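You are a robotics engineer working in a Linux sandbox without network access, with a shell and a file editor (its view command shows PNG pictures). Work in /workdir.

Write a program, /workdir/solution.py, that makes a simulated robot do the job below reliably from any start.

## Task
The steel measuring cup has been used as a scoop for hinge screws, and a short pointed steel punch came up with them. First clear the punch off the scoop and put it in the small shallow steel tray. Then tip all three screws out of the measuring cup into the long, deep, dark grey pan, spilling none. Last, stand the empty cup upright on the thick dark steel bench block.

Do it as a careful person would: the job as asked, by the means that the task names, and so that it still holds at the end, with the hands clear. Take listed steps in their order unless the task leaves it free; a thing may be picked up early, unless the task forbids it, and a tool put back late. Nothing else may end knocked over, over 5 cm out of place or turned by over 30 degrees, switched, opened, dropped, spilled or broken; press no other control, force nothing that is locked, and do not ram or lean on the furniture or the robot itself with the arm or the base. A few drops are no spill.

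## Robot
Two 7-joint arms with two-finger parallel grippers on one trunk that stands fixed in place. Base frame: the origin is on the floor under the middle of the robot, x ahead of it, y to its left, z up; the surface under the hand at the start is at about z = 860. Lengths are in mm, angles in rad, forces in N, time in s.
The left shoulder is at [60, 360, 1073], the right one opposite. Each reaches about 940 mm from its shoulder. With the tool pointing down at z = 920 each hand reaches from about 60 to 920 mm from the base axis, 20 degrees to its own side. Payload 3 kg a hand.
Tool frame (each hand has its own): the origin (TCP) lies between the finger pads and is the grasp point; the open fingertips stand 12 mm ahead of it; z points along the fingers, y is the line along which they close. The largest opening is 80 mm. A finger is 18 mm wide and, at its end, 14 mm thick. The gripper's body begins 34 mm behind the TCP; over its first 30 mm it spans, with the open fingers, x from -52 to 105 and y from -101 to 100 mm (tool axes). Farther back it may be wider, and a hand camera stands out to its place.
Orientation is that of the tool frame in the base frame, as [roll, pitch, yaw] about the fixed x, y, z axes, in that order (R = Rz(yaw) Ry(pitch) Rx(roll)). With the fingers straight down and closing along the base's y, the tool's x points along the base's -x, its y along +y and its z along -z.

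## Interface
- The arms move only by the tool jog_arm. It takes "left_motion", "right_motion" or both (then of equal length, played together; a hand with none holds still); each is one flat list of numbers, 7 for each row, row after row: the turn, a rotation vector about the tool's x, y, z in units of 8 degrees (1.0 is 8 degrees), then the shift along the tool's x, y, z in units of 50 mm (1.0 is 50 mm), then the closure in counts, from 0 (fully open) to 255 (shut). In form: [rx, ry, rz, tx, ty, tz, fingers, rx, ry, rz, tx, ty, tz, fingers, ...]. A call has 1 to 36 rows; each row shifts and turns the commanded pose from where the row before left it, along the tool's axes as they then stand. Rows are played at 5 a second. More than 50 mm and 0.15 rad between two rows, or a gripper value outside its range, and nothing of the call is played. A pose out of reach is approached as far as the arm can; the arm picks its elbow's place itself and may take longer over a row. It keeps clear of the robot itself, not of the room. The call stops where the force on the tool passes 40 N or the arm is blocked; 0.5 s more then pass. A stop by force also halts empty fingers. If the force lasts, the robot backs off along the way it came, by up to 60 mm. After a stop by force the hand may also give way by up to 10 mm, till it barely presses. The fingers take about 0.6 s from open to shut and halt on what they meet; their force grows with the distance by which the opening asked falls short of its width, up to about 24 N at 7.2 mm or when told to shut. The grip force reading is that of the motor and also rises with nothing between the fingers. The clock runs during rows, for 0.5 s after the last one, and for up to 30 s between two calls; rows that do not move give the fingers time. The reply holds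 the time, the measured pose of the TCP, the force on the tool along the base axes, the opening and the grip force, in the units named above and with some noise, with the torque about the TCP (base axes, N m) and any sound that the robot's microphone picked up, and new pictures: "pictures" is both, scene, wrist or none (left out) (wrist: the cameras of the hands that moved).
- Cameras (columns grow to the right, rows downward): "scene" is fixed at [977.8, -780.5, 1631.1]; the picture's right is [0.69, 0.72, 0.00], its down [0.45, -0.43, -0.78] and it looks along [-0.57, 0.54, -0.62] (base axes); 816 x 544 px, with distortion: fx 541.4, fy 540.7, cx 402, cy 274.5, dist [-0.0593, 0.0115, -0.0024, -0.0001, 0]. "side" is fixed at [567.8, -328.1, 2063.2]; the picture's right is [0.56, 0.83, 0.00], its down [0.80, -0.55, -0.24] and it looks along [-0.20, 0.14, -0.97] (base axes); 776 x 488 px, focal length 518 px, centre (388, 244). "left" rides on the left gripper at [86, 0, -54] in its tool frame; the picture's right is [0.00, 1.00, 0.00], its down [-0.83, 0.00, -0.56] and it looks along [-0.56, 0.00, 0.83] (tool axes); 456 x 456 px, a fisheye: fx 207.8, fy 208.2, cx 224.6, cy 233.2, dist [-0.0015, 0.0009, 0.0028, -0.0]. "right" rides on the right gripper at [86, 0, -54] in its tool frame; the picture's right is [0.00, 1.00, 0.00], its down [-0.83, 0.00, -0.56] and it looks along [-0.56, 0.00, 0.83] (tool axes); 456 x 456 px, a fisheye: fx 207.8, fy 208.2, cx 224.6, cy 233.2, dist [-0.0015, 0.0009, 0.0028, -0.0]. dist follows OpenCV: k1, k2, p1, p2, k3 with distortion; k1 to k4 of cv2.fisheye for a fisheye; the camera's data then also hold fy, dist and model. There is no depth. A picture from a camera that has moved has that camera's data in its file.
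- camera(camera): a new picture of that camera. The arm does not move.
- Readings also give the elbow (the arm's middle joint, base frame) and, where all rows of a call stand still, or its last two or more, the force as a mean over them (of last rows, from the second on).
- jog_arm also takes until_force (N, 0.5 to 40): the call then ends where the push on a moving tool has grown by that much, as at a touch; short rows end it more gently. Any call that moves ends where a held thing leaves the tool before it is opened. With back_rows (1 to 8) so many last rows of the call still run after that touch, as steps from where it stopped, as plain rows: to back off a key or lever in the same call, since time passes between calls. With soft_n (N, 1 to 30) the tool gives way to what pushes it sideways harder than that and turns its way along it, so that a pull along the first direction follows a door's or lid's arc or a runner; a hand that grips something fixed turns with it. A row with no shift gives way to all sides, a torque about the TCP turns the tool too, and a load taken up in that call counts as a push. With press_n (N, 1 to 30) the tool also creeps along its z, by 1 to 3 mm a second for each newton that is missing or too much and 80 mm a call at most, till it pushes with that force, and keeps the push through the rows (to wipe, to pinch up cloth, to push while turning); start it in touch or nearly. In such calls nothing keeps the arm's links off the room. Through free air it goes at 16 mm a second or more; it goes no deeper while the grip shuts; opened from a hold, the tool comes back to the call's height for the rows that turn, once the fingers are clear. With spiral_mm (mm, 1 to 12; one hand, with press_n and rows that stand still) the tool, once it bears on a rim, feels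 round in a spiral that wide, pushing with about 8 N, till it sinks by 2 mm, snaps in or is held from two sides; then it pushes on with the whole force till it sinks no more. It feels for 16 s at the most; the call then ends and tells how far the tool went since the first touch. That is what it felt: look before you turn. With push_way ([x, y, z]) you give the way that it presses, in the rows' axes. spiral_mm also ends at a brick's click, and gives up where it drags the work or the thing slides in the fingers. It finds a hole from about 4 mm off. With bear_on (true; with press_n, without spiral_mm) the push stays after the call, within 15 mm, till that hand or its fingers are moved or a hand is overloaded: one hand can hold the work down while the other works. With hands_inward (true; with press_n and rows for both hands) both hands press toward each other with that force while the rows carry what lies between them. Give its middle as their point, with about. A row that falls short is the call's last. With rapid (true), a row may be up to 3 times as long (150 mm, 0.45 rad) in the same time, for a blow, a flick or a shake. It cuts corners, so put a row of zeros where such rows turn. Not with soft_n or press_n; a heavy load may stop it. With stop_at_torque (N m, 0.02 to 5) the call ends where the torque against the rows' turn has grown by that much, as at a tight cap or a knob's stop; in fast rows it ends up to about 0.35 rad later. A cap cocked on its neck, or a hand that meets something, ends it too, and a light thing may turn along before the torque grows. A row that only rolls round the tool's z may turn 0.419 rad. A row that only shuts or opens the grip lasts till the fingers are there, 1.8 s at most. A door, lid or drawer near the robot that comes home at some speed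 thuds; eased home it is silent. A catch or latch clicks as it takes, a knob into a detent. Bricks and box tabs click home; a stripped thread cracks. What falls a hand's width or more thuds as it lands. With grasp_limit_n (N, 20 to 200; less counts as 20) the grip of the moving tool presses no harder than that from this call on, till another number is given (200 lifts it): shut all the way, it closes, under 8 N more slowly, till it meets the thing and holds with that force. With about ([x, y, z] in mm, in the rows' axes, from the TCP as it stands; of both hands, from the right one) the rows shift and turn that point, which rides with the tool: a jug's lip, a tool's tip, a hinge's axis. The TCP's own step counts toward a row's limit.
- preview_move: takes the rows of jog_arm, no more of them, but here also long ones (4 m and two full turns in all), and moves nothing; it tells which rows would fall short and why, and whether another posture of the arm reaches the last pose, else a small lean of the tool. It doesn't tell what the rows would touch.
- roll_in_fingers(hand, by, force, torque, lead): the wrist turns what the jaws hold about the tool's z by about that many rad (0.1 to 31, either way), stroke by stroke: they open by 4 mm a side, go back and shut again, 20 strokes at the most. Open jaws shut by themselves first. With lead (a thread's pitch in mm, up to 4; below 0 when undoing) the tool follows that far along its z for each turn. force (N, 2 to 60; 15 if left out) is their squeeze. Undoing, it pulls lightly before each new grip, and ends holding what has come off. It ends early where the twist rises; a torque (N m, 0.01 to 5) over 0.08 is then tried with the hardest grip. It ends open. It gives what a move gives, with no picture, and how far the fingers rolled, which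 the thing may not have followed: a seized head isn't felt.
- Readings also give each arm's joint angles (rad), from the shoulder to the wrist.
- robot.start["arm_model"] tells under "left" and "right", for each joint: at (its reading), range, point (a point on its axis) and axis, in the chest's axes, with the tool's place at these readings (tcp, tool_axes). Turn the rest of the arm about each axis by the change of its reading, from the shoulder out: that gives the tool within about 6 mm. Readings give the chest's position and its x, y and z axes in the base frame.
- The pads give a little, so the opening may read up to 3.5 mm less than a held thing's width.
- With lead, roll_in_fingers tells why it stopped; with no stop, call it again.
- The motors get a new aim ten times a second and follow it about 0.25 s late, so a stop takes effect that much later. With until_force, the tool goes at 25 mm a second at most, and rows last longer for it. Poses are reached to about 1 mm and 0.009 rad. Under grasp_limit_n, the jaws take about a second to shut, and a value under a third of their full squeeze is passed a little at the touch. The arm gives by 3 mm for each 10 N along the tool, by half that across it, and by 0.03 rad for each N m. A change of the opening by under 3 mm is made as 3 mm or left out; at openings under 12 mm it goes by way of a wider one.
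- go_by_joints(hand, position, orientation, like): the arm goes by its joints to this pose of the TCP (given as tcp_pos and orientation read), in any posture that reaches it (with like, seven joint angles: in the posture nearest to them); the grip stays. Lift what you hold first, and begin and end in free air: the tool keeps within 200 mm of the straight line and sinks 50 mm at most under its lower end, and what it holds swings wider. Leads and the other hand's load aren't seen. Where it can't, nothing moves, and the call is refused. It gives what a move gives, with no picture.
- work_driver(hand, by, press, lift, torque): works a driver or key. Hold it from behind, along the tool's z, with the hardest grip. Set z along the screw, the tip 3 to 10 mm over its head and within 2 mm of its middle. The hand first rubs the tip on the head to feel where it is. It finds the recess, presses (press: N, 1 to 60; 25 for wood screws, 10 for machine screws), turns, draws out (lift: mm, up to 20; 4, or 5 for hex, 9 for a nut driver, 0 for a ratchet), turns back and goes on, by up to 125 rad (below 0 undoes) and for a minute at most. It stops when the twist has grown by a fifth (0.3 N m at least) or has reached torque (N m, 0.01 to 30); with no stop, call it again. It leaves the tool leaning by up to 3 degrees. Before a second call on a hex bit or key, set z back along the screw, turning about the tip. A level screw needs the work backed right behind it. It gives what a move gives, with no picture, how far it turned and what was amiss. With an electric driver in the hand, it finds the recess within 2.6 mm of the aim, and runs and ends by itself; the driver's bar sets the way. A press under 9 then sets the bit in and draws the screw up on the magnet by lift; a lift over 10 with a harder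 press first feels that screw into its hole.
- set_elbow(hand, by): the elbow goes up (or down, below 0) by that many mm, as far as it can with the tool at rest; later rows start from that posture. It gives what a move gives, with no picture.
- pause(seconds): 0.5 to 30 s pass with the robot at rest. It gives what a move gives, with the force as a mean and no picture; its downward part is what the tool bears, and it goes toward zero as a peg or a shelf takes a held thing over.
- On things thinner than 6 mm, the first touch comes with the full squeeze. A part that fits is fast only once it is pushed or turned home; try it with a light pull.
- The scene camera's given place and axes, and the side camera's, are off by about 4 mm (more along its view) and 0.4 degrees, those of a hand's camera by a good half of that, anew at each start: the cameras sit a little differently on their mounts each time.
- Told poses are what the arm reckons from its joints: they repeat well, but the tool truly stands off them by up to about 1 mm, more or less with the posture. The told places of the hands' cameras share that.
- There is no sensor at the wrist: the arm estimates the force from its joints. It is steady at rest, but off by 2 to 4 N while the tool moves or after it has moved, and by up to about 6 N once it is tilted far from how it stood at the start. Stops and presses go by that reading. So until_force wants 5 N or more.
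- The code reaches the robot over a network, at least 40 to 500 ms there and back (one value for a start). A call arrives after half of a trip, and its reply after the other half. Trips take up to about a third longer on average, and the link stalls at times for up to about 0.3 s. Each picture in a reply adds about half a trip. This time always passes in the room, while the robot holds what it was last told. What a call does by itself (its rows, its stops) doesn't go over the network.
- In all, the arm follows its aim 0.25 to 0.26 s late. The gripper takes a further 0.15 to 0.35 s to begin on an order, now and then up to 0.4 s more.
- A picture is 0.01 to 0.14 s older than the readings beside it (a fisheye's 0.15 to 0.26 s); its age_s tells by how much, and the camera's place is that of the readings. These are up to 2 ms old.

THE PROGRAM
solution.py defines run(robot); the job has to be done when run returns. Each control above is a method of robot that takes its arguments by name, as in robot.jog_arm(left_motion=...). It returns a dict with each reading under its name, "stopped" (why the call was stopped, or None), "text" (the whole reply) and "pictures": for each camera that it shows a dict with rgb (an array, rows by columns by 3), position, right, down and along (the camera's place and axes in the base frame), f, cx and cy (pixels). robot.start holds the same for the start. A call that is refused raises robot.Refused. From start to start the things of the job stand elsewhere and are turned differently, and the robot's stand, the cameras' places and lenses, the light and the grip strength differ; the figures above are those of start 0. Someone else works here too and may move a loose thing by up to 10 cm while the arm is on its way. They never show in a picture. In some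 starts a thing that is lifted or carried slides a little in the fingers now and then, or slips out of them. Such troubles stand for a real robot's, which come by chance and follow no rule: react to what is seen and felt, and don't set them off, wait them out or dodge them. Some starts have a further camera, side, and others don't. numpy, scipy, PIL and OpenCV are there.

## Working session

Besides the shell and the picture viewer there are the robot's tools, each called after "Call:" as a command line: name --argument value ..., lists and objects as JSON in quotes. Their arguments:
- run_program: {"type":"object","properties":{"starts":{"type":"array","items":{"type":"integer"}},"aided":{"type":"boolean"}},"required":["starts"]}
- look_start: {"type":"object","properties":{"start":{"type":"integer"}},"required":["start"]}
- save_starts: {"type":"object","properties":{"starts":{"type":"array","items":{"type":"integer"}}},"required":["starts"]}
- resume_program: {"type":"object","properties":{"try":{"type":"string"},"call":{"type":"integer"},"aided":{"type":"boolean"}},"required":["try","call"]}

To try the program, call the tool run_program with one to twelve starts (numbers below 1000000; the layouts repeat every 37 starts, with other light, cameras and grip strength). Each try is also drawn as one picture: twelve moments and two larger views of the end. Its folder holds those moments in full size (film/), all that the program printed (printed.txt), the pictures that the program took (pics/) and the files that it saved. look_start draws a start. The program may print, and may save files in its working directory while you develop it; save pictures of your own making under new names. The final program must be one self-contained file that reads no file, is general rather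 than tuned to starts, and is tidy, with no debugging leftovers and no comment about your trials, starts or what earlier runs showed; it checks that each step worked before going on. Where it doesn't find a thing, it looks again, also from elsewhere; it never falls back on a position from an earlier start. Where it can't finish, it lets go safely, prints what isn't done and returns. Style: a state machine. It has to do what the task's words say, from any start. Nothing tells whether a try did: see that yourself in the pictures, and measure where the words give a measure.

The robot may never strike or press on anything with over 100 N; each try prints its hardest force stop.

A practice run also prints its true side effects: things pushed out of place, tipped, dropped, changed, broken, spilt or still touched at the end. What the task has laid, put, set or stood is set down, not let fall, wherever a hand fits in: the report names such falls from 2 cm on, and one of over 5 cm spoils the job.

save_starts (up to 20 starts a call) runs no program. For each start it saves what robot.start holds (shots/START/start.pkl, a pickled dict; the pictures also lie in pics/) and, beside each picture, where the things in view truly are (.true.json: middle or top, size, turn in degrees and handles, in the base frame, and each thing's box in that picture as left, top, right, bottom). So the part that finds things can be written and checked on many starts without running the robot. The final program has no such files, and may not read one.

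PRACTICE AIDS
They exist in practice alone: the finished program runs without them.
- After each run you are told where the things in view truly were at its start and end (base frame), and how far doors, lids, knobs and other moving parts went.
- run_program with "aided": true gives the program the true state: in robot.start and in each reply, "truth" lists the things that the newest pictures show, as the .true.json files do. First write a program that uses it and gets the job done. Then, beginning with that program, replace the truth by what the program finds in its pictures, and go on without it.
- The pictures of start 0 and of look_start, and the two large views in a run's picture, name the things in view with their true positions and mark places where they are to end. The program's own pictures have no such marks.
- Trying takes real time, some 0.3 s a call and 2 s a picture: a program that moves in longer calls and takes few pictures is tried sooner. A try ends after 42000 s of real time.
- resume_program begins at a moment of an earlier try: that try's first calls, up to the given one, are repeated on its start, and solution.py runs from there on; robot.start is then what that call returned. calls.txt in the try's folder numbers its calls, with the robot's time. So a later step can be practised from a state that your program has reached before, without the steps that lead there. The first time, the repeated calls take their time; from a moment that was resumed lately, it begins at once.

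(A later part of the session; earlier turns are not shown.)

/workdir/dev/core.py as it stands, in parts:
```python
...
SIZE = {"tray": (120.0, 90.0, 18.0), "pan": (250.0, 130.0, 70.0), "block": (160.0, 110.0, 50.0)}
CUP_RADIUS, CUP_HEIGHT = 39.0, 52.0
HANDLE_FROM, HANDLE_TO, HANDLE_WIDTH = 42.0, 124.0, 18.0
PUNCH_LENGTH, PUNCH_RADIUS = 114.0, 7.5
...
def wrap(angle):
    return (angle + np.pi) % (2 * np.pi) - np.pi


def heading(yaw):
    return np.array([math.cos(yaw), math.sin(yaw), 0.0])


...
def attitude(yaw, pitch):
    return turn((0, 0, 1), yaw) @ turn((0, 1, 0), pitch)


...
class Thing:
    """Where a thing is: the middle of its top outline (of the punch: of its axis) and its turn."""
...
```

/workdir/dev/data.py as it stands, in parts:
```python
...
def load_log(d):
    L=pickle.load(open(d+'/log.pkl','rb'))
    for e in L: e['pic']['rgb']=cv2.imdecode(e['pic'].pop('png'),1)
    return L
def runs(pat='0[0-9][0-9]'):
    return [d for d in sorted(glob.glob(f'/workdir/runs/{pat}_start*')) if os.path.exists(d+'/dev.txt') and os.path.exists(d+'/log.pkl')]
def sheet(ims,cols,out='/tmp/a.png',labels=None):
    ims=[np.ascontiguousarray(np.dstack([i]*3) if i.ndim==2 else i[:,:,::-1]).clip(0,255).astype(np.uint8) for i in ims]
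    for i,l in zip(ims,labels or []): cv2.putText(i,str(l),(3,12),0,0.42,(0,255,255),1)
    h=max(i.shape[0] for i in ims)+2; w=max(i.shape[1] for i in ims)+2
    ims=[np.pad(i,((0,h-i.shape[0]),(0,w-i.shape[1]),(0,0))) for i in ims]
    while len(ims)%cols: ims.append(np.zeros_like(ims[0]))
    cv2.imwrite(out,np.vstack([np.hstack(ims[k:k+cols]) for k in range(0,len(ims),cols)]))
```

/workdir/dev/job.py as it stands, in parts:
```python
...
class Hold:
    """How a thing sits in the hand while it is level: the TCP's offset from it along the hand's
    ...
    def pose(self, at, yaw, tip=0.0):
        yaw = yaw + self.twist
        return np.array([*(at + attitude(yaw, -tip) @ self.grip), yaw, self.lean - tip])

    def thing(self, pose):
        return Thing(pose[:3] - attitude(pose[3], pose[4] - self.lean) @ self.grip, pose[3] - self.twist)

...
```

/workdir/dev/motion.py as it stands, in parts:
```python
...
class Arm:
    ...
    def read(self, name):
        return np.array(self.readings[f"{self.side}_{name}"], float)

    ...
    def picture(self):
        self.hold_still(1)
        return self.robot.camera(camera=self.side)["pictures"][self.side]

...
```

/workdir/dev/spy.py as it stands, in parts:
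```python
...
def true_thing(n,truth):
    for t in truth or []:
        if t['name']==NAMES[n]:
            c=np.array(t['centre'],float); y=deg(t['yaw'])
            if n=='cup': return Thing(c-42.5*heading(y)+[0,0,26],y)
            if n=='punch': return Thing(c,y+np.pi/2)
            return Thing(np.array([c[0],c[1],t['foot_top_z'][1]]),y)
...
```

```bash
cd /workdir && cat dev/job.py
```

```text
CARRY_HEIGHT = {"punch": BENCH + 108, "cup": BENCH + 150}
RESTING_HEIGHT = {"punch": PUNCH_RADIUS, "cup": CUP_HEIGHT}
REST = {"left": (400, 330, 1280), "right": (300, -640, 1250)}
# The arms keep within this distance to the left of the cup, where the bench ends at a cabinet.
ROOM_TO_THE_LEFT = 435.0
# The punch is too long to lie straight in the tray, so it goes along a diagonal.
DIAGONALS = np.radians([35, -35, 145, -145])
# How far the cup is tipped, degrees, and how high its lip then is over the pan's rim.
TIPPING = [(0, 80), (45, 55), (70, 35), (90, 20), (105, 20), (120, 20)]
ALL_YAWS = np.radians(np.arange(0, 360, 15))


class OutOfReach(Trouble):
    """The working arm has no fit way to do a step."""


class Lost(Trouble):
    """A thing is not to be seen where it was."""


@dataclass
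class Hold:
    """How a thing sits in the hand while it is level: the TCP's offset from it along the hand's
    heading, the hand's pitch, and the hand's yaw less its own."""
    name: str
    grip: np.ndarray
    lean: float
    twist: float = 0.0

    @property
    def carry_height(self):
        return CARRY_HEIGHT[self.name] + self.grip[2]

    def pose(self, at, yaw, tip=0.0):
        yaw = yaw + self.twist
        return np.array([*(at + attitude(yaw, -tip) @ self.grip), yaw, self.lean - tip])

    def thing(self, pose):
        return Thing(pose[:3] - attitude(pose[3], pose[4] - self.lean) @ self.grip, pose[3] - self.twist)

    def taking(self, thing):
        """Poses near and at the grasp."""
        grasp = self.pose(thing.at, thing.yaw)
        return [shifted(grasp, z=45), grasp]

    def setting_down(self, at, yaw):
        """Poses near and on a point of a surface."""
        down = self.pose(at + (0, 0, RESTING_HEIGHT[self.name]), yaw)
        return [shifted(down, z=30), down]


# The cup is pinched by the edges of its handle, with the camera looking into it.
CUP_HOLDS = [Hold("cup", np.array([70.0, 0.0, -2.0]), deg(lean)) for lean in (45, 35)]
# The punch is pinched at its balance point, either way round, the hand leaning along it as reach asks.
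PUNCH_HOLDS = [Hold("punch", np.array([-12 * way, 0, 6.5 + 3 * abs(math.sin(lean))]), way * lean, twist)
               for way, twist in ((1, 0.0), (-1, np.pi)) for lean in np.radians([-33, -25, -15, 0, 15, 25])]


def looking_down_on(point, height, yaw):
    """The pose that puts the hand's camera at a height straight above a point."""
    pose = np.array([point[0], point[1], height, yaw, deg(25)])
    return shifted(pose, *-tool_axes(pose) @ CAMERA_AT)


class State(Enum):
    SURVEY = auto()
    TAKE_PUNCH = auto()
    LAY_PUNCH = auto()
    TAKE_CUP = auto()
    TIP_CUP = auto()
    STAND_CUP = auto()
    SET_ASIDE = auto()
    CHANGE_ARMS = auto()
    FINISH = auto()
    END = auto()


class Job:
    """The state machine: each state is a method that returns the next state."""

    def __init__(self, robot):
        self.robot = robot
        readings = dict(robot.start)
        self.arm, self.idle_arm = Arm(robot, "left", readings), Arm(robot, "right", readings)
        self.things = {}
        self.walls = []
        self.hold = None
        self.to_do = ["put the punch in the tray", "tip the screws into the pan", "stand the cup on the block"]
        self.troubles = 0

    def run(self):
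        state = State.SURVEY
        while state is not State.END:
            note(state.name)  #DEV
            try:
                state = getattr(self, state.name.lower())()
            except (Trouble, self.robot.Refused) as trouble:
                print(f"{state.name}: {trouble}")
                state = self.after_trouble(state, trouble)
        print("Not done: " + "; ".join(self.to_do) if self.to_do else "The job is done.")

    def next_step(self):
        take, use = {3: (State.TAKE_PUNCH, State.LAY_PUNCH), 2: (State.TAKE_CUP, State.TIP_CUP),
                     1: (State.TAKE_CUP, State.STAND_CUP), 0: (State.FINISH, State.FINISH)}[len(self.to_do)]
        return use if self.hold else take

    def after_trouble(self, state, trouble):
        self.troubles += 1
        if state is State.FINISH:
            return State.END
        if self.hold and not self.arm.gripping:
            self.things[self.hold.name] = self.hold.thing(self.arm.pose)
            self.hold = None
            self.arm.hold_still(5)
        if self.troubles > 8:
            return State.FINISH
        if isinstance(trouble, OutOfReach):
            return State.SET_ASIDE if self.hold else State.CHANGE_ARMS
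        return State.SURVEY if isinstance(trouble, Lost) or state is State.SURVEY else self.next_step()

    # Planning

    def rate(self, arm, tasks, height, other_balls):
        """The ways to the tasks' starts and how awkward the tasks are by them; infinite if unfit."""
        boxes = self.walls + [(*thing.at[:2], thing.yaw, SIZE[name][0] / 2, SIZE[name][1] / 2, thing.at[2])
                              for name, thing in self.things.items() if name in SIZE]
        paths = arm.approaches(np.array(tasks, float), height)
        costs, overhang = path_costs(arm.kinematics, arm.read("joint angles"), arm.pose, paths, boxes, other_balls)
        # Tall things stand at the back of the bench, so the hand had better stay in front of the work.
        back = max([thing.at[0] for thing in self.things.values()], default=np.inf) + 50
        costs += 0.2 * np.clip(overhang - back, 0, 100)
        return paths.reshape(4, len(tasks), -1, 5), costs.reshape(4, -1)

    def plan(self, arm, tasks, height, bias=0.0):
        """The least awkward of the tasks: its number and the way to its start."""
        other_balls = (self.idle_arm if arm is self.arm else self.arm).balls()
        paths, costs = self.rate(arm, tasks, height, other_balls)
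        note_plan(arm, None, (costs + bias).ravel(), paths)  #DEV
        costs += bias
        for _ in range(10):
            best = np.unravel_index(costs.argmin(), costs.shape)
            if costs[best] == np.inf:
                break
            if arm.can_follow(paths[best]):
                return best[1], paths[best][:4]
            costs[best] = np.inf
            costs[:, best[1]] += UNFIT
        raise OutOfReach(f"the {arm.side} arm has no way there")

    def travel(self, arm, poses):
        """Takes an empty hand to the handiest of the poses."""
        arm.go(self.plan(arm, [[pose] for pose in poses], TRAVEL_HEIGHT)[1])

    def rest(self, arm):
        self.travel(arm, [(*REST[arm.side], yaw, 0) for yaw in ALL_YAWS[::2]])

    def home_in(self, name, make_tasks, bias=0.0):
        """Goes to the start of the handiest task on a thing, looking at it from above and again on
        arrival, and plans anew if it is not where it was. Returns the task's number and its poses."""
        height, pace = (self.hold.carry_height, 25) if self.hold else (TRAVEL_HEIGHT, 40)
        for _ in range(4):
            number, way = self.plan(self.arm, make_tasks(), height, bias)
            self.arm.go(way[:3], pace=pace)
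            if not self.look_again(name):
                continue
            if way[3, 2] < way[2, 2] - 10:
                self.arm.go(make_tasks()[number][0], pace=20)
                if not self.look_again(name, 1):
                    continue
            return number, make_tasks()[number]
        raise Trouble(f"the {name} is somewhere else at every look")

    # Looking

    def fixed_views(self):
        return [View(self.robot.camera(camera=name)["pictures"][name])
                for name in ("scene", "side") if name in self.robot.start["pictures"]]

    def look_again(self, name, k=0):
        """Brings the places of things up to date; true if the named one is about where it was."""
        note(f"look {name} {k}", self)  #DEV
        views = [View(self.arm.picture())]
        if self.hold and k == 0 and EXTRA:  #DEV
            self.fixed_views(), self.idle_arm.picture()  #DEV
        before = self.things[name]
        for other, thing in self.things.items():
            if not self.hold or other != self.hold.name:
                self.things[other] = find(other, views, thing) or thing
        now = self.things[name]
        if now is before:
            raise Lost(f"the {name} is not to be seen")
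        return np.linalg.norm(now.at - before.at) < 12 and abs(wrap(now.yaw - before.yaw)) < deg(10)

    # Handling

    def pinch(self, hold, poses, width):
        self.arm.go(poses, pace=15)
        self.arm.set_opening(0)
        self.hold = hold
        if abs(self.arm.read("opening") - width) > 4:
            self.let_go()
            raise Trouble(f"the fingers did not close on the {hold.name} properly")
        self.arm.go(shifted(self.arm.pose, z=15), pace=10)
        self.arm.go(self.arm.raised(self.arm.pose, hold.carry_height), pace=20)
        note(f"lifted {hold.name}", self), self.arm.picture()  #DEV
        if not self.arm.gripping:
            raise Trouble(f"the {hold.name} slipped out")

    def set_down(self, task):
        near, down = task
        self.arm.go([near, shifted(down, z=10)], pace=12)
        self.arm.move(shifted(down, z=-8), pace=3, eased=False, until_force=5)
        note(f"down dz={self.arm.pose[2] - down[2]:.1f}", self, True)  #DEV
        self.let_go()

    def let_go(self):
        self.things[self.hold.name] = self.hold.thing(self.arm.pose)
        self.arm.set_opening(30 if self.hold.name == "punch" else 45)
        self.hold = None
        self.arm.go(self.arm.raised(self.arm.pose, self.arm.pose[2] + 40), pace=20)

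    # States

    def survey(self):
        views = [View(picture) for picture in self.robot.start["pictures"].values()]
        right, left = sorted((self.arm, self.idle_arm), key=lambda arm: arm.sign)
        for arm, ys in ((right, (-250, -500)), (left, (260, 0))):
            for y in ys:
                self.travel(arm, [looking_down_on((470, y), 1330, 0)])
                views.append(View(arm.picture()))
            if arm is right:
                self.rest(arm)
        for name in ("pan", "block", "tray", "cup", "punch"):
            self.things[name] = find(name, views)
        self.walls = self.walls or [(0, self.things["cup"].at[1] + ROOM_TO_THE_LEFT + 500, 0, 1000, 500, 3000)]
        return self.next_step()

    def take_punch(self):
        self.arm.aim_opening(32)
        self.home_in("punch", lambda: [[looking_down_on(self.things["punch"].at, 1120, yaw)] for yaw in ALL_YAWS[::2]])

        def task(hold, diagonal):
            taking = hold.taking(self.things["punch"])
            if diagonal is None:
                return taking
            laying = self.laying(hold, diagonal)
            return [*taking, *self.arm.raised([taking[1], laying[0]], hold.carry_height), *laying]

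        def take(diagonals):
            ways = [(hold, diagonal) for hold in PUNCH_HOLDS for diagonal in diagonals]
            number, poses = self.home_in("punch", lambda: [task(*way) for way in ways],
                                         [4 * abs(hold.lean) + hold.twist for hold, _ in ways])
            self.pinch(ways[number][0], poses[:2], 2 * PUNCH_RADIUS)

        try:
            take(DIAGONALS)
        except OutOfReach:
            take([None])
        return State.LAY_PUNCH

    def laying(self, hold, diagonal):
        tray = self.things["tray"]
        yaw = tray.yaw + diagonal
        return hold.setting_down(np.array([*tray.at[:2], BENCH + 2]) + 2 * heading(yaw), yaw)

    def lay_punch(self):
        _, task = self.home_in("tray", lambda: [self.laying(self.hold, diagonal) for diagonal in DIAGONALS])
        self.set_down(task)
        self.arm.go(self.arm.raised(self.arm.pose, BENCH + 125))
        self.look_again("tray", 2)
        self.to_do.pop(0)
        return State.TAKE_CUP

    def take_cup(self):
        self.arm.aim_opening(45)
        number, task = self.home_in("cup", lambda: [hold.taking(self.things["cup"]) for hold in CUP_HOLDS], [0, UNFIT])
        self.pinch(CUP_HOLDS[number], task, HANDLE_WIDTH)
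        return self.next_step()

    def tip_cup(self):
        def tasks():
            pan = self.things["pan"]
            return [[self.hold.pose(pan.at + (0, 0, lift) + attitude(yaw, -deg(tip)) @ (CUP_RADIUS, 0, 0), yaw, deg(tip))
                     for tip, lift in TIPPING] for yaw in ALL_YAWS]

        _, task = self.home_in("pan", tasks, 3 * np.sin(ALL_YAWS - self.things["pan"].yaw) ** 2)
        self.arm.go(task[:4], swing=0.1, eased=False)
        self.arm.go(task[4:], swing=0.04, eased=False)
        self.arm.hold_still(3)
        self.arm.go(task[-2:0:-1], eased=False)
        note("tipped back", self), self.arm.picture()  #DEV
        self.arm.go(task[0])
        note("upright", self), self.arm.picture()  #DEV
        self.to_do.pop(0)
        return State.STAND_CUP

    def stand_cup(self):
        _, task = self.home_in("block", lambda: [self.hold.setting_down(self.things["block"].at, yaw) for yaw in ALL_YAWS])
        self.set_down(task)
        self.arm.go(self.arm.raised(self.arm.pose, BENCH + 200))
        self.look_again("cup", 2)
        self.to_do.pop(0)
        return State.FINISH

    def set_aside(self):
        """Sets the held thing down on bare bench where the other arm can take it."""
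        hold = self.hold
        note("spots", self)  #DEV
        spots = bare_spots([View(self.arm.picture()), View(self.idle_arm.picture())] + self.fixed_views(), self.things)
        tasks = [hold.setting_down(spot, yaw) for spot in spots for yaw in ALL_YAWS[::2]]
        far_away = self.arm.balls() + (0, 0, 5000, 0)
        _, costs = self.rate(self.idle_arm, tasks, TRAVEL_HEIGHT, far_away)
        number, way = self.plan(self.arm, tasks, hold.carry_height, np.minimum(costs.min(0), 2 * UNFIT))
        self.arm.go(way, pace=25)
        self.set_down(tasks[number])
        return State.CHANGE_ARMS

    def change_arms(self):
        self.rest(self.arm)
        self.arm, self.idle_arm = self.idle_arm, self.arm
        return self.next_step()

    def finish(self):
        self.travel(self.arm, [looking_down_on(self.things["pan"].at, 1120, yaw) for yaw in ALL_YAWS])
        self.look_again("pan", 3)
        self.rest(self.arm)
        return State.END
```

```bash
cd /workdir && for f in eyes_true.py spy.py build.sh data.py cam.py show.sh; do echo "=== $f"; cat dev/$f; done
```

```text
=== eyes_true.py


class View:
    def __init__(s,p): s.truth=p.get('truth')
def find(name,views,near=None):
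    for v in views[::-1]:
        t=true_thing(name,v.truth)
        if t:
            if near and name in SIZE and abs(wrap(t.yaw-near.yaw))>np.pi/2: t.yaw+=np.pi
            return t
def bare_spots(views,things):
    th={t['name']+str(t['centre']):t for v in views for t in v.truth or [] if 'size' in t and t.get('foot_top_z',[999])[0]<865}
    P=np.array([(x,y,BENCH) for x in range(330,700,50) for y in range(-450,300,50)],float); room=np.full(len(P),999.)
    for t in th.values():
        sz=t['size'] if t['tilt']<45 else [t['size'][0],t['size'][2]]
        room=np.minimum(room,box_distance(P,(*t['centre'][:2],deg(t['yaw']),sz[0]/2,sz[1]/2,2000))-25*(t['name'] in NAMES.values()))
    ok=(room>65)&(P[:,0]<things['tray'].at[0])&(P[:,0]>things['pan'].at[0]-30)
    P=P[ok]; return P[np.argsort(np.linalg.norm(P[:,:2]-[480,-100],axis=1))[:12]]
=== spy.py


import pickle, time
np.set_printoptions(suppress=True,precision=1,linewidth=200)
NAMES={'tray':'screw tray','pan':'degreasing pan','block':'steel bench block','cup':'measuring cup','punch':'centre punch'}
EXTRA=True
def true_thing(n,truth):
    for t in truth or []:
        if t['name']==NAMES[n]:
            c=np.array(t['centre'],float); y=deg(t['yaw'])
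            if n=='cup': return Thing(c-42.5*heading(y)+[0,0,26],y)
            if n=='punch': return Thing(c,y+np.pi/2)
            return Thing(np.array([c[0],c[1],t['foot_top_z'][1]]),y)
class Spy:
    def __init__(s,robot):
        s.r=robot; s.start=robot.start; s.Refused=robot.Refused; s.raw={}; s.log=[]; s.rd=dict(robot.start); s.tag='start'; s.job=None; s.f=open('dev.txt','w'); s.wasHeld=set(); s.note(robot.start)
    def say(s,*a): print(f"{s.rd['time_s']:6.1f}",*a,file=s.f,flush=True)
    def note(s,rep):
        s.rd.update(rep); hold=s.job and s.job.hold
        if hold: s.wasHeld.add(NAMES[hold.name])
        if rep.get('pictures'):
            for t in rep.get('truth',[]):
                o=s.raw.get(t['name'])
                if hold and t['name']==NAMES[hold.name]:
                    a=s.job.arm; th=true_thing(hold.name,[t]); e=hold.thing(a.pose)
                    s.say(f"   inhand [{s.tag}]",hold.name,attitude(a.pose[3],0).T@(th.at-e.at),'tilt',t['tilt'],'dyaw',round(float(np.degrees(wrap(th.yaw-e.yaw)))),'open',a.read('opening'),a.read('gripper_force'))
                elif t['name'] in s.wasHeld:
                    s.wasHeld.discard(t['name']); s.say(f"   LEFT [{s.tag}]",t['name'],t['centre'],t['yaw'],'tilt',t['tilt'])
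                elif t['name'] in NAMES.values() and o and (np.linalg.norm(np.subtract(o['centre'],t['centre']))>3 or abs(o['yaw']-t['yaw'])>3):
                    s.say(f"   MOVED [{s.tag}]",t['name'],o['centre'],o['yaw'],'->',t['centre'],t['yaw'],'tilt',t['tilt'])
                s.raw[t['name']]=t
            for c,p in rep['pictures'].items():
                p['truth']=rep.get('truth')
                q={k:v for k,v in p.items() if k!='rgb'}; q['png']=cv2.imencode('.png',p['rgb'])[1]
                s.log.append(dict(tag=s.tag,cam=c,pic=q,truth=rep.get('truth'),hold=hold and dict(vars(hold)),arm=s.job and s.job.arm.side,things=s.job and {k:v and dict(vars(v)) for k,v in s.job.things.items()},
                    rd={k:v for k,v in s.rd.items() if k not in('pictures','truth','text','arm_model')}))
        if rep.get('stopped') and 'as much as was asked' not in rep['stopped']:
            a=s.job.arm; s.say(f"   STOP [{s.tag}]",rep['stopped'][:120],a.pose[:3],a.read('opening'))
        if 'fall short' in rep.get('text',''): s.say('   PREVIEW',rep['text'][:300].replace('\n',' '))
        if rep.get('heard'): s.say('   heard',rep['heard'])
        return rep
    def __getattr__(s,n): return lambda **k:s.note(getattr(s.r,n)(**k))
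def note(tag,job=None,loud=False):
    SPY.tag=tag
    if job is None or loud: SPY.say(tag)
def note_plan(arm,hub,ranks,ways):
    best=ranks.argmin() if ranks.min()<np.inf else path_costs.terms.sum(1).argmin(); c=path_costs.terms[best].sum(); w=ways.reshape(len(ranks),-1,5)[best]
    if c>12: SPY.say('   plan',arm.side,'hub' if hub else '','cost',c.round(1),'rank',ranks[best].round(1),path_costs.terms[best].round(),np.degrees(w[[0,1,2,-1],3]).round(),np.degrees(w[3,4]).round())
def run(robot):
    global SPY
    SPY=Spy(robot); SPY.job=Job(SPY)
    try: SPY.job.run()
    finally: pickle.dump(SPY.log,open('log.pkl','wb'))
=== build.sh
#!/bin/bash
# build.sh true|dev|final
cd /workdir
case $1 in
true) cat dev/core.py dev/motion.py dev/eyes_true.py dev/job.py dev/spy.py > solution.py;;
dev) cat dev/core.py dev/motion.py dev/eyes.py dev/job.py dev/spy.py > solution.py;;
final) cat dev/core.py dev/motion.py dev/eyes.py dev/job.py dev/main.py | grep -v '#DEV' > solution.py;;
esac
python -m py_compile solution.py && wc -l solution.py
=== data.py
import glob,pickle,sys,time,os
exec(''.join(open(f'/workdir/dev/{n}.py').read() for n in ['core','motion']+(['eyes'] if os.path.exists('/workdir/dev/eyes.py') else [])+['job','spy']))
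def load_log(d):
    L=pickle.load(open(d+'/log.pkl','rb'))
    for e in L: e['pic']['rgb']=cv2.imdecode(e['pic'].pop('png'),1)
    return L
def runs(pat='0[0-9][0-9]'):
    return [d for d in sorted(glob.glob(f'/workdir/runs/{pat}_start*')) if os.path.exists(d+'/dev.txt') and os.path.exists(d+'/log.pkl')]
def sheet(ims,cols,out='/tmp/a.png',labels=None):
    ims=[np.ascontiguousarray(np.dstack([i]*3) if i.ndim==2 else i[:,:,::-1]).clip(0,255).astype(np.uint8) for i in ims]
    for i,l in zip(ims,labels or []): cv2.putText(i,str(l),(3,12),0,0.42,(0,255,255),1)
    h=max(i.shape[0] for i in ims)+2; w=max(i.shape[1] for i in ims)+2
    ims=[np.pad(i,((0,h-i.shape[0]),(0,w-i.shape[1]),(0,0))) for i in ims]
    while len(ims)%cols: ims.append(np.zeros_like(ims[0]))
    cv2.imwrite(out,np.vstack([np.hstack(ims[k:k+cols]) for k in range(0,len(ims),cols)]))
=== cam.py
import json,cv2,numpy as np,pickle,glob
def load(f):
    f=f[:-4] if f.endswith('.png') else f
    p=json.load(open(f+'.json'))
    for k in ['position','right','down','along','dist']:
        if k in p: p[k]=np.array(p[k],float)
    p['rgb']=cv2.imread(f+'.png')[:,:,::-1].copy()
    return p
def project(p,X):
    X=np.asarray(X,float)-p['position']
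    x,y,z=X@p['right'],X@p['down'],X@p['along']
    if p.get('model')=='fisheye':
        r=np.hypot(x,y)+1e-9; t=np.arctan2(r,z); k=p['dist']; t2=t*t
        s=t*(1+t2*(k[0]+t2*(k[1]+t2*(k[2]+t2*k[3]))))/r
        u,v=x*s,y*s
    else:
        u,v=x/z,y/z
        if 'dist' in p:
            k1,k2,p1,p2,k3=p['dist']; r2=u*u+v*v; g=1+r2*(k1+r2*(k2+r2*k3))
            u,v=u*g+2*p1*u*v+p2*(r2+2*u*u),v*g+p1*(r2+2*v*v)+2*p2*u*v
    return np.stack([u*p['f']+p['cx'],v*p.get('fy',p['f'])+p['cy']],-1)
def ortho(p,c,half,z,res):
    "image rows = x (down), cols = y"
    hx,hy=(half,half) if np.isscalar(half) else half
    xs=np.arange(-hx,hx+1e-6,res)+c[0]; ys=np.arange(-hy,hy+1e-6,res)+c[1]
    X=np.stack([*np.meshgrid(xs,ys,indexing='ij'),np.full((len(xs),len(ys)),z)],-1)
    uv=project(p,X).astype(np.float32)
    return cv2.remap(p['rgb'],uv[...,0],uv[...,1],cv2.INTER_CUBIC)
def grid(im,res,step=10):
    im=im.copy(); h,w=im.shape[:2]
    for k in range(-50,51):
        i=int(round((h-1)/2+k*step/res)); j=int(round((w-1)/2+k*step/res))
        col=(255,255,0) if k%5==0 else (0,255,255)
        if 0<=i<h: im[i,::6]=col
        if 0<=j<w: im[::6,j]=col
    return im
=== show.sh
#!/bin/bash
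for d in "$@"; do echo "== $d"; grep -v -E '^ *[0-9.]+ [A-Z_]+$' $d/dev.txt | grep -v -E "inhand.*\[( *-?[01]\.[0-9]? *){3}\] tilt [012] |tipped back|heard|LEFT \[look (tray|cup) 2|down dz=-?0|  plan " | awk '!(/inhand/ && $4$5==p){print} {p=$4$5}' | cut -c1-200; done
```

```bash
cd /workdir && cat > /tmp/v.py <<'E'
exec(open('/workdir/dev/data.py').read())
L=load_log('runs/009_start44')
for e in L: print(e['tag'],e['cam'],e['pic']['rgb'].shape,np.round(e['pic']['position']),e['hold'] and e['hold']['name'],len(e['truth'] or []))
W=[e for e in L if e['cam'] in('left','right') and (e['cam']==e['arm'] or e['tag'] in('start','SURVEY'))]
sheet([cv2.resize(e['pic']['rgb'],(340,340),interpolation=cv2.INTER_AREA) for e in W[:20]],5,labels=[e['tag']+' '+e['cam'] for e in W])
print(L[5]['truth'])
E
python /tmp/v.py
```

```text
start scene (544, 816, 3) [ 774. -787. 1564.] None 13
start right (456, 456, 3) [ 414. -204. 1276.] None 13
start left (456, 456, 3) [ 498.  189. 1280.] None 13
start side (488, 776, 3) [ 356.  -90. 2036.] None 13
SURVEY right (456, 456, 3) [ 470. -251. 1330.] None 13
SURVEY right (456, 456, 3) [ 471. -500. 1330.] None 12
SURVEY left (456, 456, 3) [ 468.  260. 1330.] None 10
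SURVEY left (456, 456, 3) [ 470.    0. 1330.] None 10
look punch 0 left (456, 456, 3) [ 449.  248. 1120.] None 12
look punch 0 left (456, 456, 3) [ 352.  252. 1084.] None 12
look punch 1 left (456, 456, 3) [ 352.  250. 1024.] None 12
lifted punch left (456, 456, 3) [ 351.  250. 1028.] punch 13
look tray 0 left (456, 456, 3) [ 585. -122. 1029.] punch 16
look tray 0 scene (544, 816, 3) [ 774. -787. 1564.] punch 16
look tray 0 side (488, 776, 3) [ 356.  -90. 2036.] punch 16
look tray 0 right (456, 456, 3) [ 216. -642. 1306.] punch 16
look tray 1 left (456, 456, 3) [ 611. -140.  960.] punch 16
look tray 2 left (456, 456, 3) [ 575. -113. 1038.] None 16
look cup 0 left (456, 456, 3) [ 449.  297. 1130.] None 12
look cup 1 left (456, 456, 3) [ 448.  297. 1053.] None 15
lifted cup left (456, 456, 3) [ 448.  298. 1107.] cup 16
look pan 0 left (456, 456, 3) [ 351.  -71. 1107.] cup 14
look pan 0 scene (544, 816, 3) [ 774. -787. 1564.] cup 14
look pan 0 side (488, 776, 3) [ 356.  -90. 2036.] cup 14
look pan 0 right (456, 456, 3) [ 216. -642. 1306.] cup 14
tipped back left (456, 456, 3) [ 433.  -24. 1115.] cup 14
upright left (456, 456, 3) [ 353.  -71. 1107.] cup 11
look block 0 left (456, 456, 3) [ 317. -328. 1107.] cup 13
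look block 0 scene (544, 816, 3) [ 774. -787. 1564.] cup 13
look block 0 side (488, 776, 3) [ 356.  -90. 2036.] cup 13
look block 0 right (456, 456, 3) [ 216. -642. 1306.] cup 13
look block 1 left (456, 456, 3) [ 317. -331. 1089.] cup 11
look cup 2 left (456, 456, 3) [ 313. -312. 1159.] None 13
look pan 3 left (456, 456, 3) [ 426.  -26. 1120.] None 14
[{'name': 'centre punch', 'centre': [451.0, 249.0, 918.0], 'size': [15.0, 114.0, 15.0], 'yaw': -91.0, 'tilt': 2, 'foot_top_z': [909.0, 927.0]}, {'name': 'screw tray', 'centre': [702.0, -104.0, 869.0], 'size': [120.0, 90.0, 18.0], 'yaw': -13.0, 'tilt': 0, 'foot_top_z': [860.0, 878.0]}, {'name': 'measuring cup', 'centre': [450.0, 292.0, 886.0], 'size': [165.0, 78.0, 52.0], 'yaw': 90.0, 'tilt': 0, 'foot_top_z': [860.0, 912.0], 'handles': [[450.0, 341.0, 910.0]]}, {'name': 'degreasing pan', 'centre': [429.0, -27.0, 895.0], 'size': [250.0, 130.0, 70.0], 'yaw': 26.0, 'tilt': 0, 'foot_top_z': [860.0, 930.0]}, {'name': 'steel bench block', 'centre': [354.0, -365.0, 885.0], 'size': [160.0, 110.0, 50.0], 'yaw': -104.0, 'tilt': 0, 'foot_top_z': [860.0, 910.0]}, {'name': 'locker box door stop', 'centre': [833.0, 208.0, 985.0], 'moves': 'turns', 'axis': [0.0, 0.0, -1.0], 'pivot': [838.0, 214.0, 882.0], 'now': 40.0, 'shut_open': [-45.0, 60.0]}, {'name': 'left fixing tab', 'centre': [922.0, 170.0, 1125.0], 'moves': 'turns', 'axis': [0.0, -1.0, 0.0], 'pivot': [915.0, 170.0, 1115.0], 'now': 50.0, 'shut_open': [0.0, 60.0]}, {'name': 'spare locker key', 'centre': [610.0, 65.0, 862.0], 'size': [68.0, 22.0, 4.0], 'yaw': -20.0, 'tilt': 0, 'foot_top_z': [860.0, 864.0]}, {'name': 'locker box door panel', 'centre': [685.0, 276.0, 870.0], 'size': [307.0, 20.0, 201.0], 'yaw': -92.0, 'tilt': 90, 'foot_top_z': [860.0, 880.0]}, {'name': 'steel offcut',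 'centre': [575.0, -397.0, 866.0], 'size': [66.0, 22.0, 12.0], 'yaw': -85.0, 'tilt': 0, 'foot_top_z': [860.0, 872.0]}, {'name': 'locker box hinge', 'centre': [834.0, -55.0, 985.0], 'moves': 'turns', 'axis': [0.0, 0.0, 1.0], 'pivot': [841.0, -68.0, 882.0], 'now': 0.0, 'shut_open': [0.0, 95.0]}, {'name': 'right fixing tab', 'centre': [922.0, -60.0, 1125.0], 'moves': 'turns', 'axis': [0.0, -1.0, 0.0], 'pivot': [915.0, -60.0, 1115.0], 'now': 50.0, 'shut_open': [0.0, 60.0]}]
```

View /tmp/a.png

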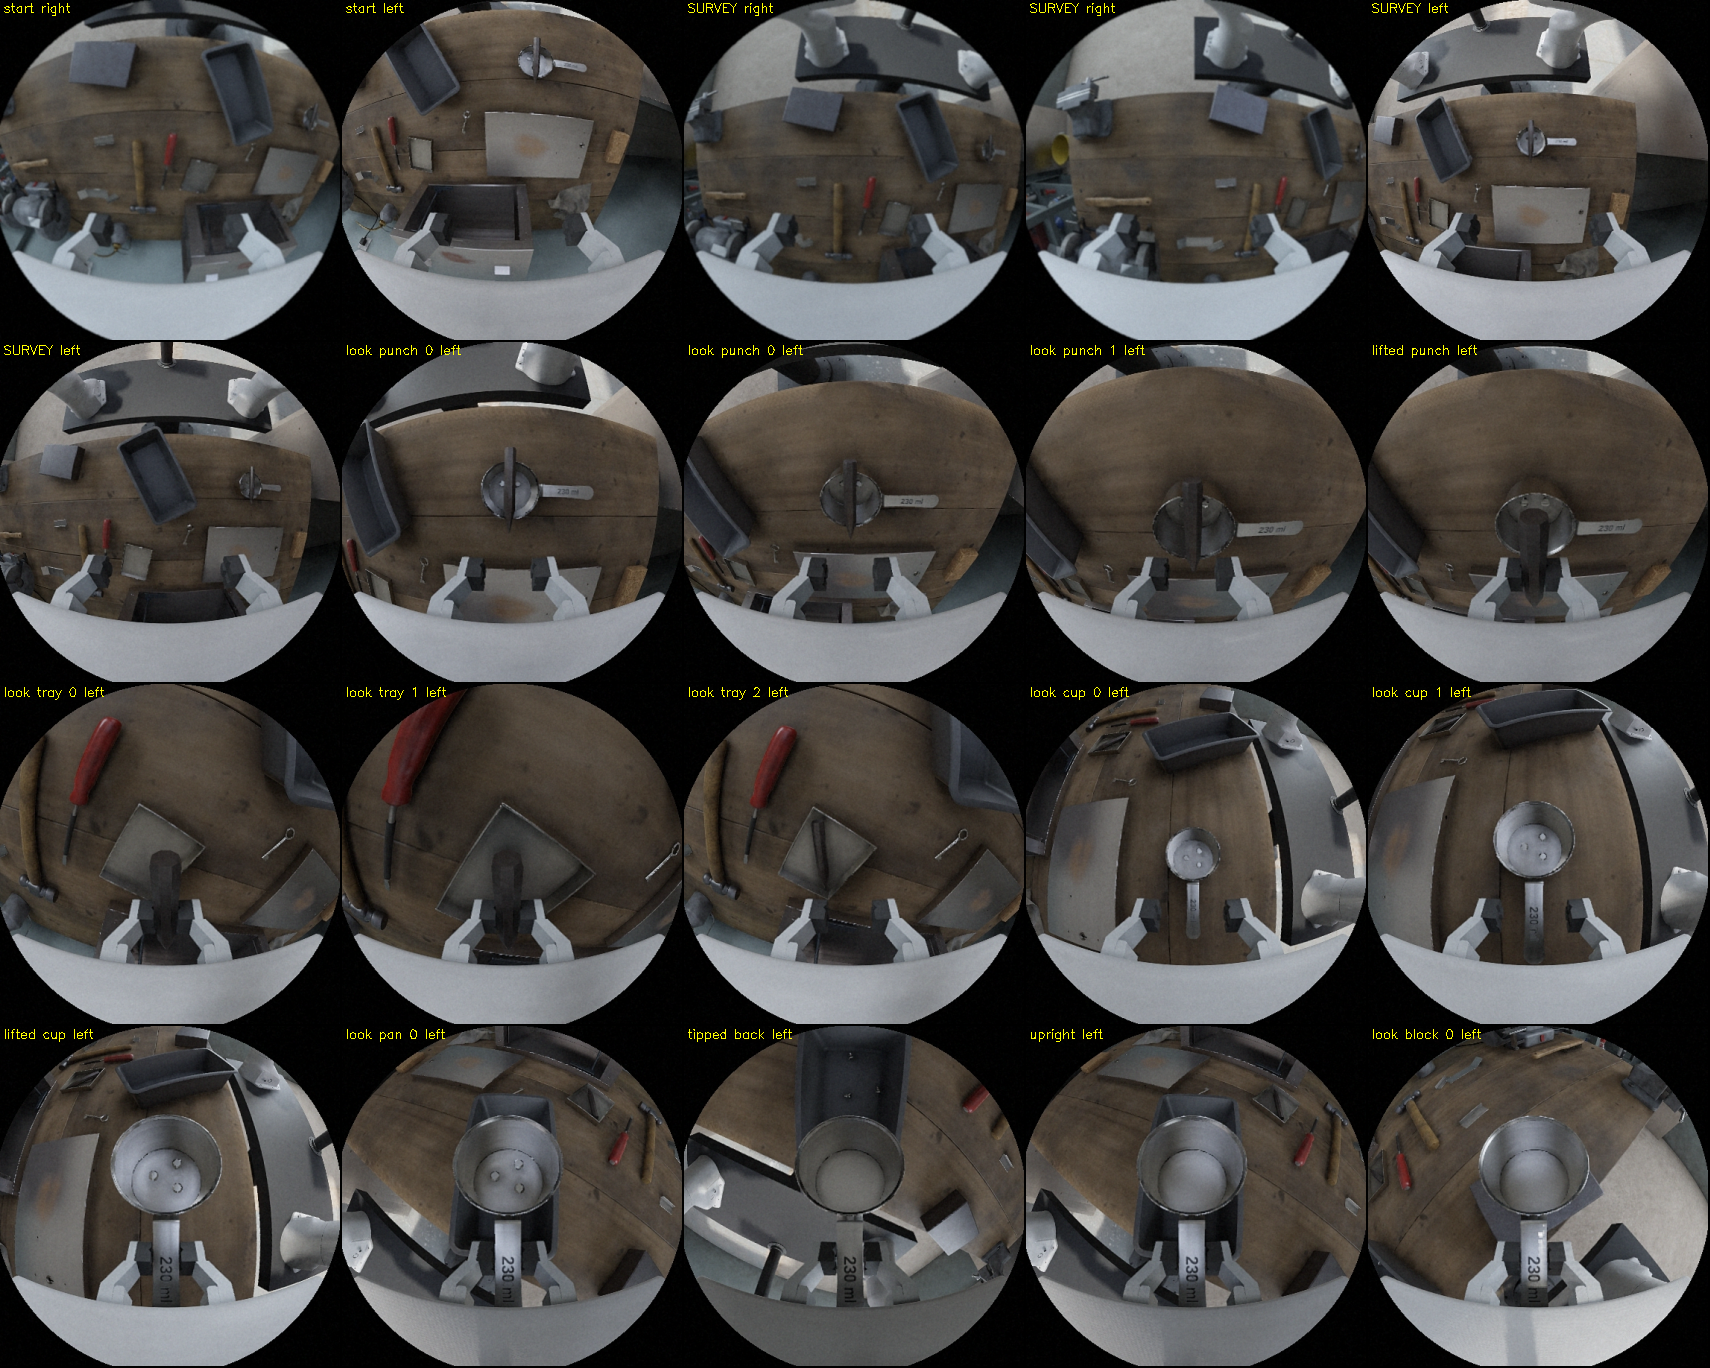

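```bash
cd /workdir && cat > dev/eyes.py <<'E'


# The part of the bench that is searched: middle and half sizes.
WORK_AREA = np.array([590.0, -130.0]), np.array([330.0, 620.0])
# How far each outline reaches from its middle.
EXTENT = {"tray": 76, "pan": 142, "block": 98, "cup": 126, "punch": 58}
# What a stretch of outline counts where no picture shows it; a sharp edge counts 1.
UNSEEN = 0.3


def outline_distance(name, u, v):
    """Signed distance from a thing's outline as seen from above, in its own axes."""
    def box(u, half_length, half_width, corner):
        a, b = abs(u) - half_length + corner, abs(v) - half_width + corner
        return np.hypot(np.maximum(a, 0), np.maximum(b, 0)) + np.minimum(np.maximum(a, b), 0) - corner

    if name == "cup":
        return np.minimum(np.hypot(u, v) - CUP_RADIUS, box(u - HANDLE_TO / 2, HANDLE_TO / 2, HANDLE_WIDTH / 2, 7))
    if name == "punch":
        to_point = PUNCH_LENGTH / 2 - u
        return np.maximum(box(u, PUNCH_LENGTH / 2, PUNCH_RADIUS, 1), abs(v) - 1 - PUNCH_RADIUS * to_point / 35)
    return box(u, SIZE[name][0] / 2, SIZE[name][1] / 2, 12 if name == "pan" else 1)


def grid(half, pitch):
    return np.meshgrid(*[pitch * np.arange(-n, n + 1, dtype=np.float32) for n in np.ceil(np.divide(half, pitch))],
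                       indexing="ij")


def template(name, yaw, pitch):
    """Weights for the layers of plan_view: edges along the outline, wood around it and none inside."""
    x, y = grid([EXTENT[name] + 14] * 2, pitch)
    c, s = math.cos(yaw), math.sin(yaw)
    distance = outline_distance(name, c * x + s * y, c * y - s * x)
    band = np.exp(-0.5 * (distance / pitch) ** 2)
    band /= band.sum()
    direction = 2 * np.arctan2(*np.gradient(distance)[::-1])
    inside, around = distance < -2, (distance > 3) & (distance < 14)
    region = 0.1 * around / around.sum() - 0.15 * inside / inside.sum()
    return np.dstack([band * np.cos(direction), band * np.sin(direction), region, UNSEEN * band]).astype(np.float32)


class View:
    """A picture as brightness and as likeness to the bench's wood, with what hides the bench left out."""

    def __init__(self, picture, balls=()):
        self.camera = picture
        self.axes = np.array([picture["right"], picture["down"], picture["along"]], float)
        self.fisheye = picture.get("model") == "fisheye"
        light = np.log(cv2.GaussianBlur(picture["rgb"].astype(np.float32), (0, 0), 0.7) + 6)
        rows, columns = np.indices(light.shape[:2])
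        seen = np.ones(light.shape[:2], np.uint8)
        if self.fisheye:
            seen[np.hypot(rows - picture["cy"], columns - picture["cx"]) > 1.03 * picture["f"]] = 0
        warmth = cv2.GaussianBlur(light[..., 0] - light[..., 2], (0, 0), 0.7)
        grey, wood = np.percentile(warmth[seen > 0], [15, 85])
        for *centre, radius in balls:
            column, row, ahead = self.project(np.array(centre))
            distance = np.linalg.norm(np.subtract(centre, picture["position"]))
            if ahead and distance > radius:
                cv2.circle(seen, (int(column), int(row)), int(picture["f"] * math.asin(radius / distance)), 0, -1)
        self.image = np.dstack([light.mean(2), (2 * warmth - grey - wood) / max(wood - grey, 0.2), seen])

    def project(self, points):
        """Columns and rows of points, and whether they lie in the camera's field."""
        camera = self.camera
        x, y, z = np.moveaxis((points - camera["position"]) @ self.axes.T, -1, 0)
        k = list(camera.get("dist", [0] * 5))
        radius = np.hypot(x, y) + 1e-9
        if self.fisheye:
            angle = np.arctan2(radius, z)
            scale = angle * np.polyval(k[::-1] + [1], angle ** 2) / radius
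            ahead = y < 0.78 * z
        else:
            z = np.maximum(z, 1)
            scale = np.polyval([k[4], k[1], k[0], 1], (radius / z) ** 2) / z
            ahead = radius < 1.1 * z
        return camera["cx"] + camera["f"] * scale * x, camera["cy"] + camera.get("fy", camera["f"]) * scale * y, ahead

    def sample(self, points):
        """Brightness, likeness to wood and weight (pixels per square mm; 0 if hidden) on a grid of points."""
        columns, rows, ahead = self.project(points)
        brightness, wood, seen = cv2.split(
            cv2.remap(self.image, columns.astype(np.float32), rows.astype(np.float32), cv2.INTER_LINEAR))
        ray = self.camera["position"] - points
        density = self.camera["f"] ** 2 * ray[..., 2] / np.linalg.norm(ray, axis=-1) ** 3
        return brightness, wood, density * cv2.erode(((seen > 0.99) & ahead).astype(np.uint8), np.ones((5, 5)))


def plan_view(views, middle, half, pitch):
    """What the views show of a level plane, in four layers: edges (two, by twice their direction),
    wood (1) or not (-1), and where nothing is seen."""
    x, y = grid(half, pitch)
    points = middle + np.dstack([x, y, 0 * x])
    layers, total = np.zeros(x.shape + (4,)), 1e-9
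    for view in views:
        brightness, wood, weight = view.sample(points)
        slopes = [np.gradient(cv2.GaussianBlur(layer, (0, 0), 0.7)) for layer in (brightness, 0.12 * wood)]
        xx, xy, yy = (sum(slope[i] * slope[j] for slope in slopes) for i, j in ((0, 0), (0, 1), (1, 1)))
        strength = xx + yy + (TAU * np.clip(pitch * np.sqrt(np.maximum(weight, 0)), 0.2, 1.5)) ** 2
        layers[..., :3] += weight[..., None] * np.dstack([(xx - yy) / strength, 2 * xy / strength, np.clip(wood, -1, 1)])
        total = total + weight
    layers /= total[..., None]
    layers[..., 3] = total < 1e-6
    return layers.astype(np.float32)
TAU=0.03


def match(name, views, middle, half, yaws, pitch):
    """The best fit of a thing's outline at the height of middle, within half of it and among the yaws."""
    layers = plan_view(views, middle, np.add(half, EXTENT[name] + 14), pitch)
    best = Thing(middle, 0.0, -np.inf)
    for yaw in yaws:
        scores = cv2.matchTemplate(layers, template(name, yaw, pitch), cv2.TM_CCORR)
        if scores.max() > best.score:
            offset = pitch * (np.unravel_index(scores.argmax(), scores.shape) - (np.array(scores.shape) - 1) / 2)
            best = Thing(middle + (*offset, 0), yaw, float(scores.max()))
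    return best


def search(name, views, middle, half):
    turns = np.arange(0, 180 if name in SIZE else 360, 4 if name != "pan" else 3)
    rough = match(name, views, middle, half, np.radians(turns), 2.0 if name == "punch" else 3.0)
    return match(name, views, rough.at, (5, 5), rough.yaw + np.radians(np.arange(-4, 4.1, 1)), 0.7 if name == "punch" else 1.0)
E
cat > dev/ev1.py <<'E'
exec(open('/workdir/dev/data.py').read())
cv2.setNumThreads(1)
def hand_balls(e,side):
    rd=e['rd']; tcp=np.array(rd[side+'_tcp_pos']); R=Rotation.from_euler('xyz',rd[side+'_orientation']).as_matrix(); w=rd[side+'_opening']/2
    B=[(*(tcp+R@(0,s*(w+o),z)),r) for s in(-1,1) for o,z,r in((7,3,15),(18,-12,18),(26,-28,20))]
    if e['hold'] and e['arm']==side:
        h=Hold(**e['hold']); yaw=math.atan2(-R[0,1],R[1,1]); pose=np.array([*tcp,yaw,math.atan2(-R[:,2]@heading(yaw),-R[2,2])])
        at=h.thing(pose).at; ax=attitude(yaw,pose[4]-h.lean)[:,0]
        if h.name=='cup': B+=[(*at,41)]+[(*(at+u*ax),13) for u in range(40,125,10)]
        else: B+=[(*(at+u*ax),11) for u in range(-54,55,9)]
    return B
def V(e): return View(e['pic'],hand_balls(e,e['cam']) if e['cam'] in('left','right') else ())
def err(n,t,tt): 
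    dy=np.degrees(wrap(t.yaw-tt.yaw)); 
    if n in SIZE: dy=(dy+90)%180-90
    return np.linalg.norm((t.at-tt.at)[:2]),dy
E
cat > /tmp/e.py <<'E'
exec(open('/workdir/dev/ev1.py').read())
for d in runs('00[89]'):
    L=load_log(d); S=[e for e in L if e['tag'] in('start','SURVEY') and e['cam'] in('left','right')]
    views=[V(e) for e in S]; out=[]; t0=time.time()
    for n in NAMES:
        tt=next(filter(None,[true_thing(n,e['truth']) for e in S]))
        if n=='punch': t=search(n,views,np.array([*cup.at[:2],918]),(50,50))
        else: t=search(n,views,np.array([*WORK_AREA[0],tt.at[2]]),WORK_AREA[1])
        if n=='cup': cup=t
        out.append('%s %.2f %4.1f %4.0f'%(n,t.score,*err(n,t,tt)))
    print(d[-8:],' | '.join(out),round(time.time()-t0,1))
E
python /tmp/e.py
```

```text
_start15 tray 0.73  4.1    0 | pan 1.03  2.2   -1 | block 1.06  2.2    0 | cup 0.84  0.5    0 | punch 0.68  4.5   -1 7.7
_start22 tray 0.73  1.0    1 | pan 0.93  1.0    0 | block 0.94  4.2    0 | cup 0.75  2.7   -1 | punch 0.55 53.1  -89 7.7
_start24 tray 0.79  2.0    0 | pan 0.95  2.0    0 | block 0.99  4.5    0 | cup 0.82  0.5    0 | punch 0.58  4.4    1 7.5
_start25 tray 0.73  2.2    0 | pan 0.82  4.2    0 | block 1.03  1.4    0 | cup 0.80  1.1    1 | punch 0.68  6.4   -1 7.4
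8_start3 tray 0.77  1.4    0 | pan 0.93  2.2    0 | block 0.92  1.4    0 | cup 0.70  4.0    1 | punch 0.53 54.9  -89 7.2
8_start6 tray 0.83  2.2    0 | pan 0.88  4.0    0 | block 1.00  5.8    0 | cup 0.81  2.5    0 | punch 0.62  5.1   -1 7.4
9_start1 tray 0.74  3.6   -1 | pan 0.86  3.2    0 | block 0.95  1.0    1 | cup 0.80  2.1    0 | punch 0.58  1.6   -1 7.3
9_start2 tray 0.85  4.1    0 | pan 0.99  4.0    0 | block 1.03  4.0    0 | cup 0.72  2.5    1 | punch 0.58 57.2  -88 6.8
_start41 tray 0.66  4.0    1 | pan 0.79  4.1    0 | block 1.01  1.4   -1 | cup 0.82  4.3    0 | punch 0.67  7.6    0 7.0
_start42 tray 0.65  7.2    2 | pan 0.93  5.0    0 | block 1.00  4.5    0 | cup 0.79  6.1    0 | punch 0.61  9.7   -1 7.0
_start44 tray 0.77  3.0   -1 | pan 0.93  2.8    0 | block 0.95  3.2   -1 | cup 0.83  2.5    0 | punch 0.62 54.0  -90 6.6
_start45 tray 0.75  4.1    0 | pan 0.96  3.2   -1 | block 1.01  4.1    0 | cup 0.83  4.5    0 | punch 0.65 60.0  -90 6.9
_start46 tray 0.78  1.0    0 | pan 0.88  1.4   -1 | block 1.08  1.0    1 | cup 0.84  2.7    1 | punch 0.72  4.6    1 7.4
_start47 tray 0.70  2.2   -1 | pan 0.99  3.6    0 | block 0.99  2.0    1 | cup 0.80  3.4    0 | punch 0.66  3.4    0 7.4
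_start48 tray 0.72  3.2    0 | pan 0.96  2.8   -1 | block 0.95  4.2    0 | cup 0.82  2.7    0 | punch 0.66 52.9  -91 7.0
_start49 tray 0.69  1.0    1 | pan 0.84  5.0    1 | block 0.92  2.2    0 | cup 0.81  1.1    0 | punch 0.67  6.0   -1 6.6
_start50 tray 0.81  3.2    0 | pan 0.95  4.1    0 | block 1.03  5.0    0 | cup 0.77  1.1    2 | punch 0.56 56.2  -89 7.2
_start51 tray 0.76  2.2    1 | pan 0.92  1.4    1 | block 0.97  0.0    1 | cup 0.79  2.1    0 | punch 0.59 54.9  -89 7.2
```

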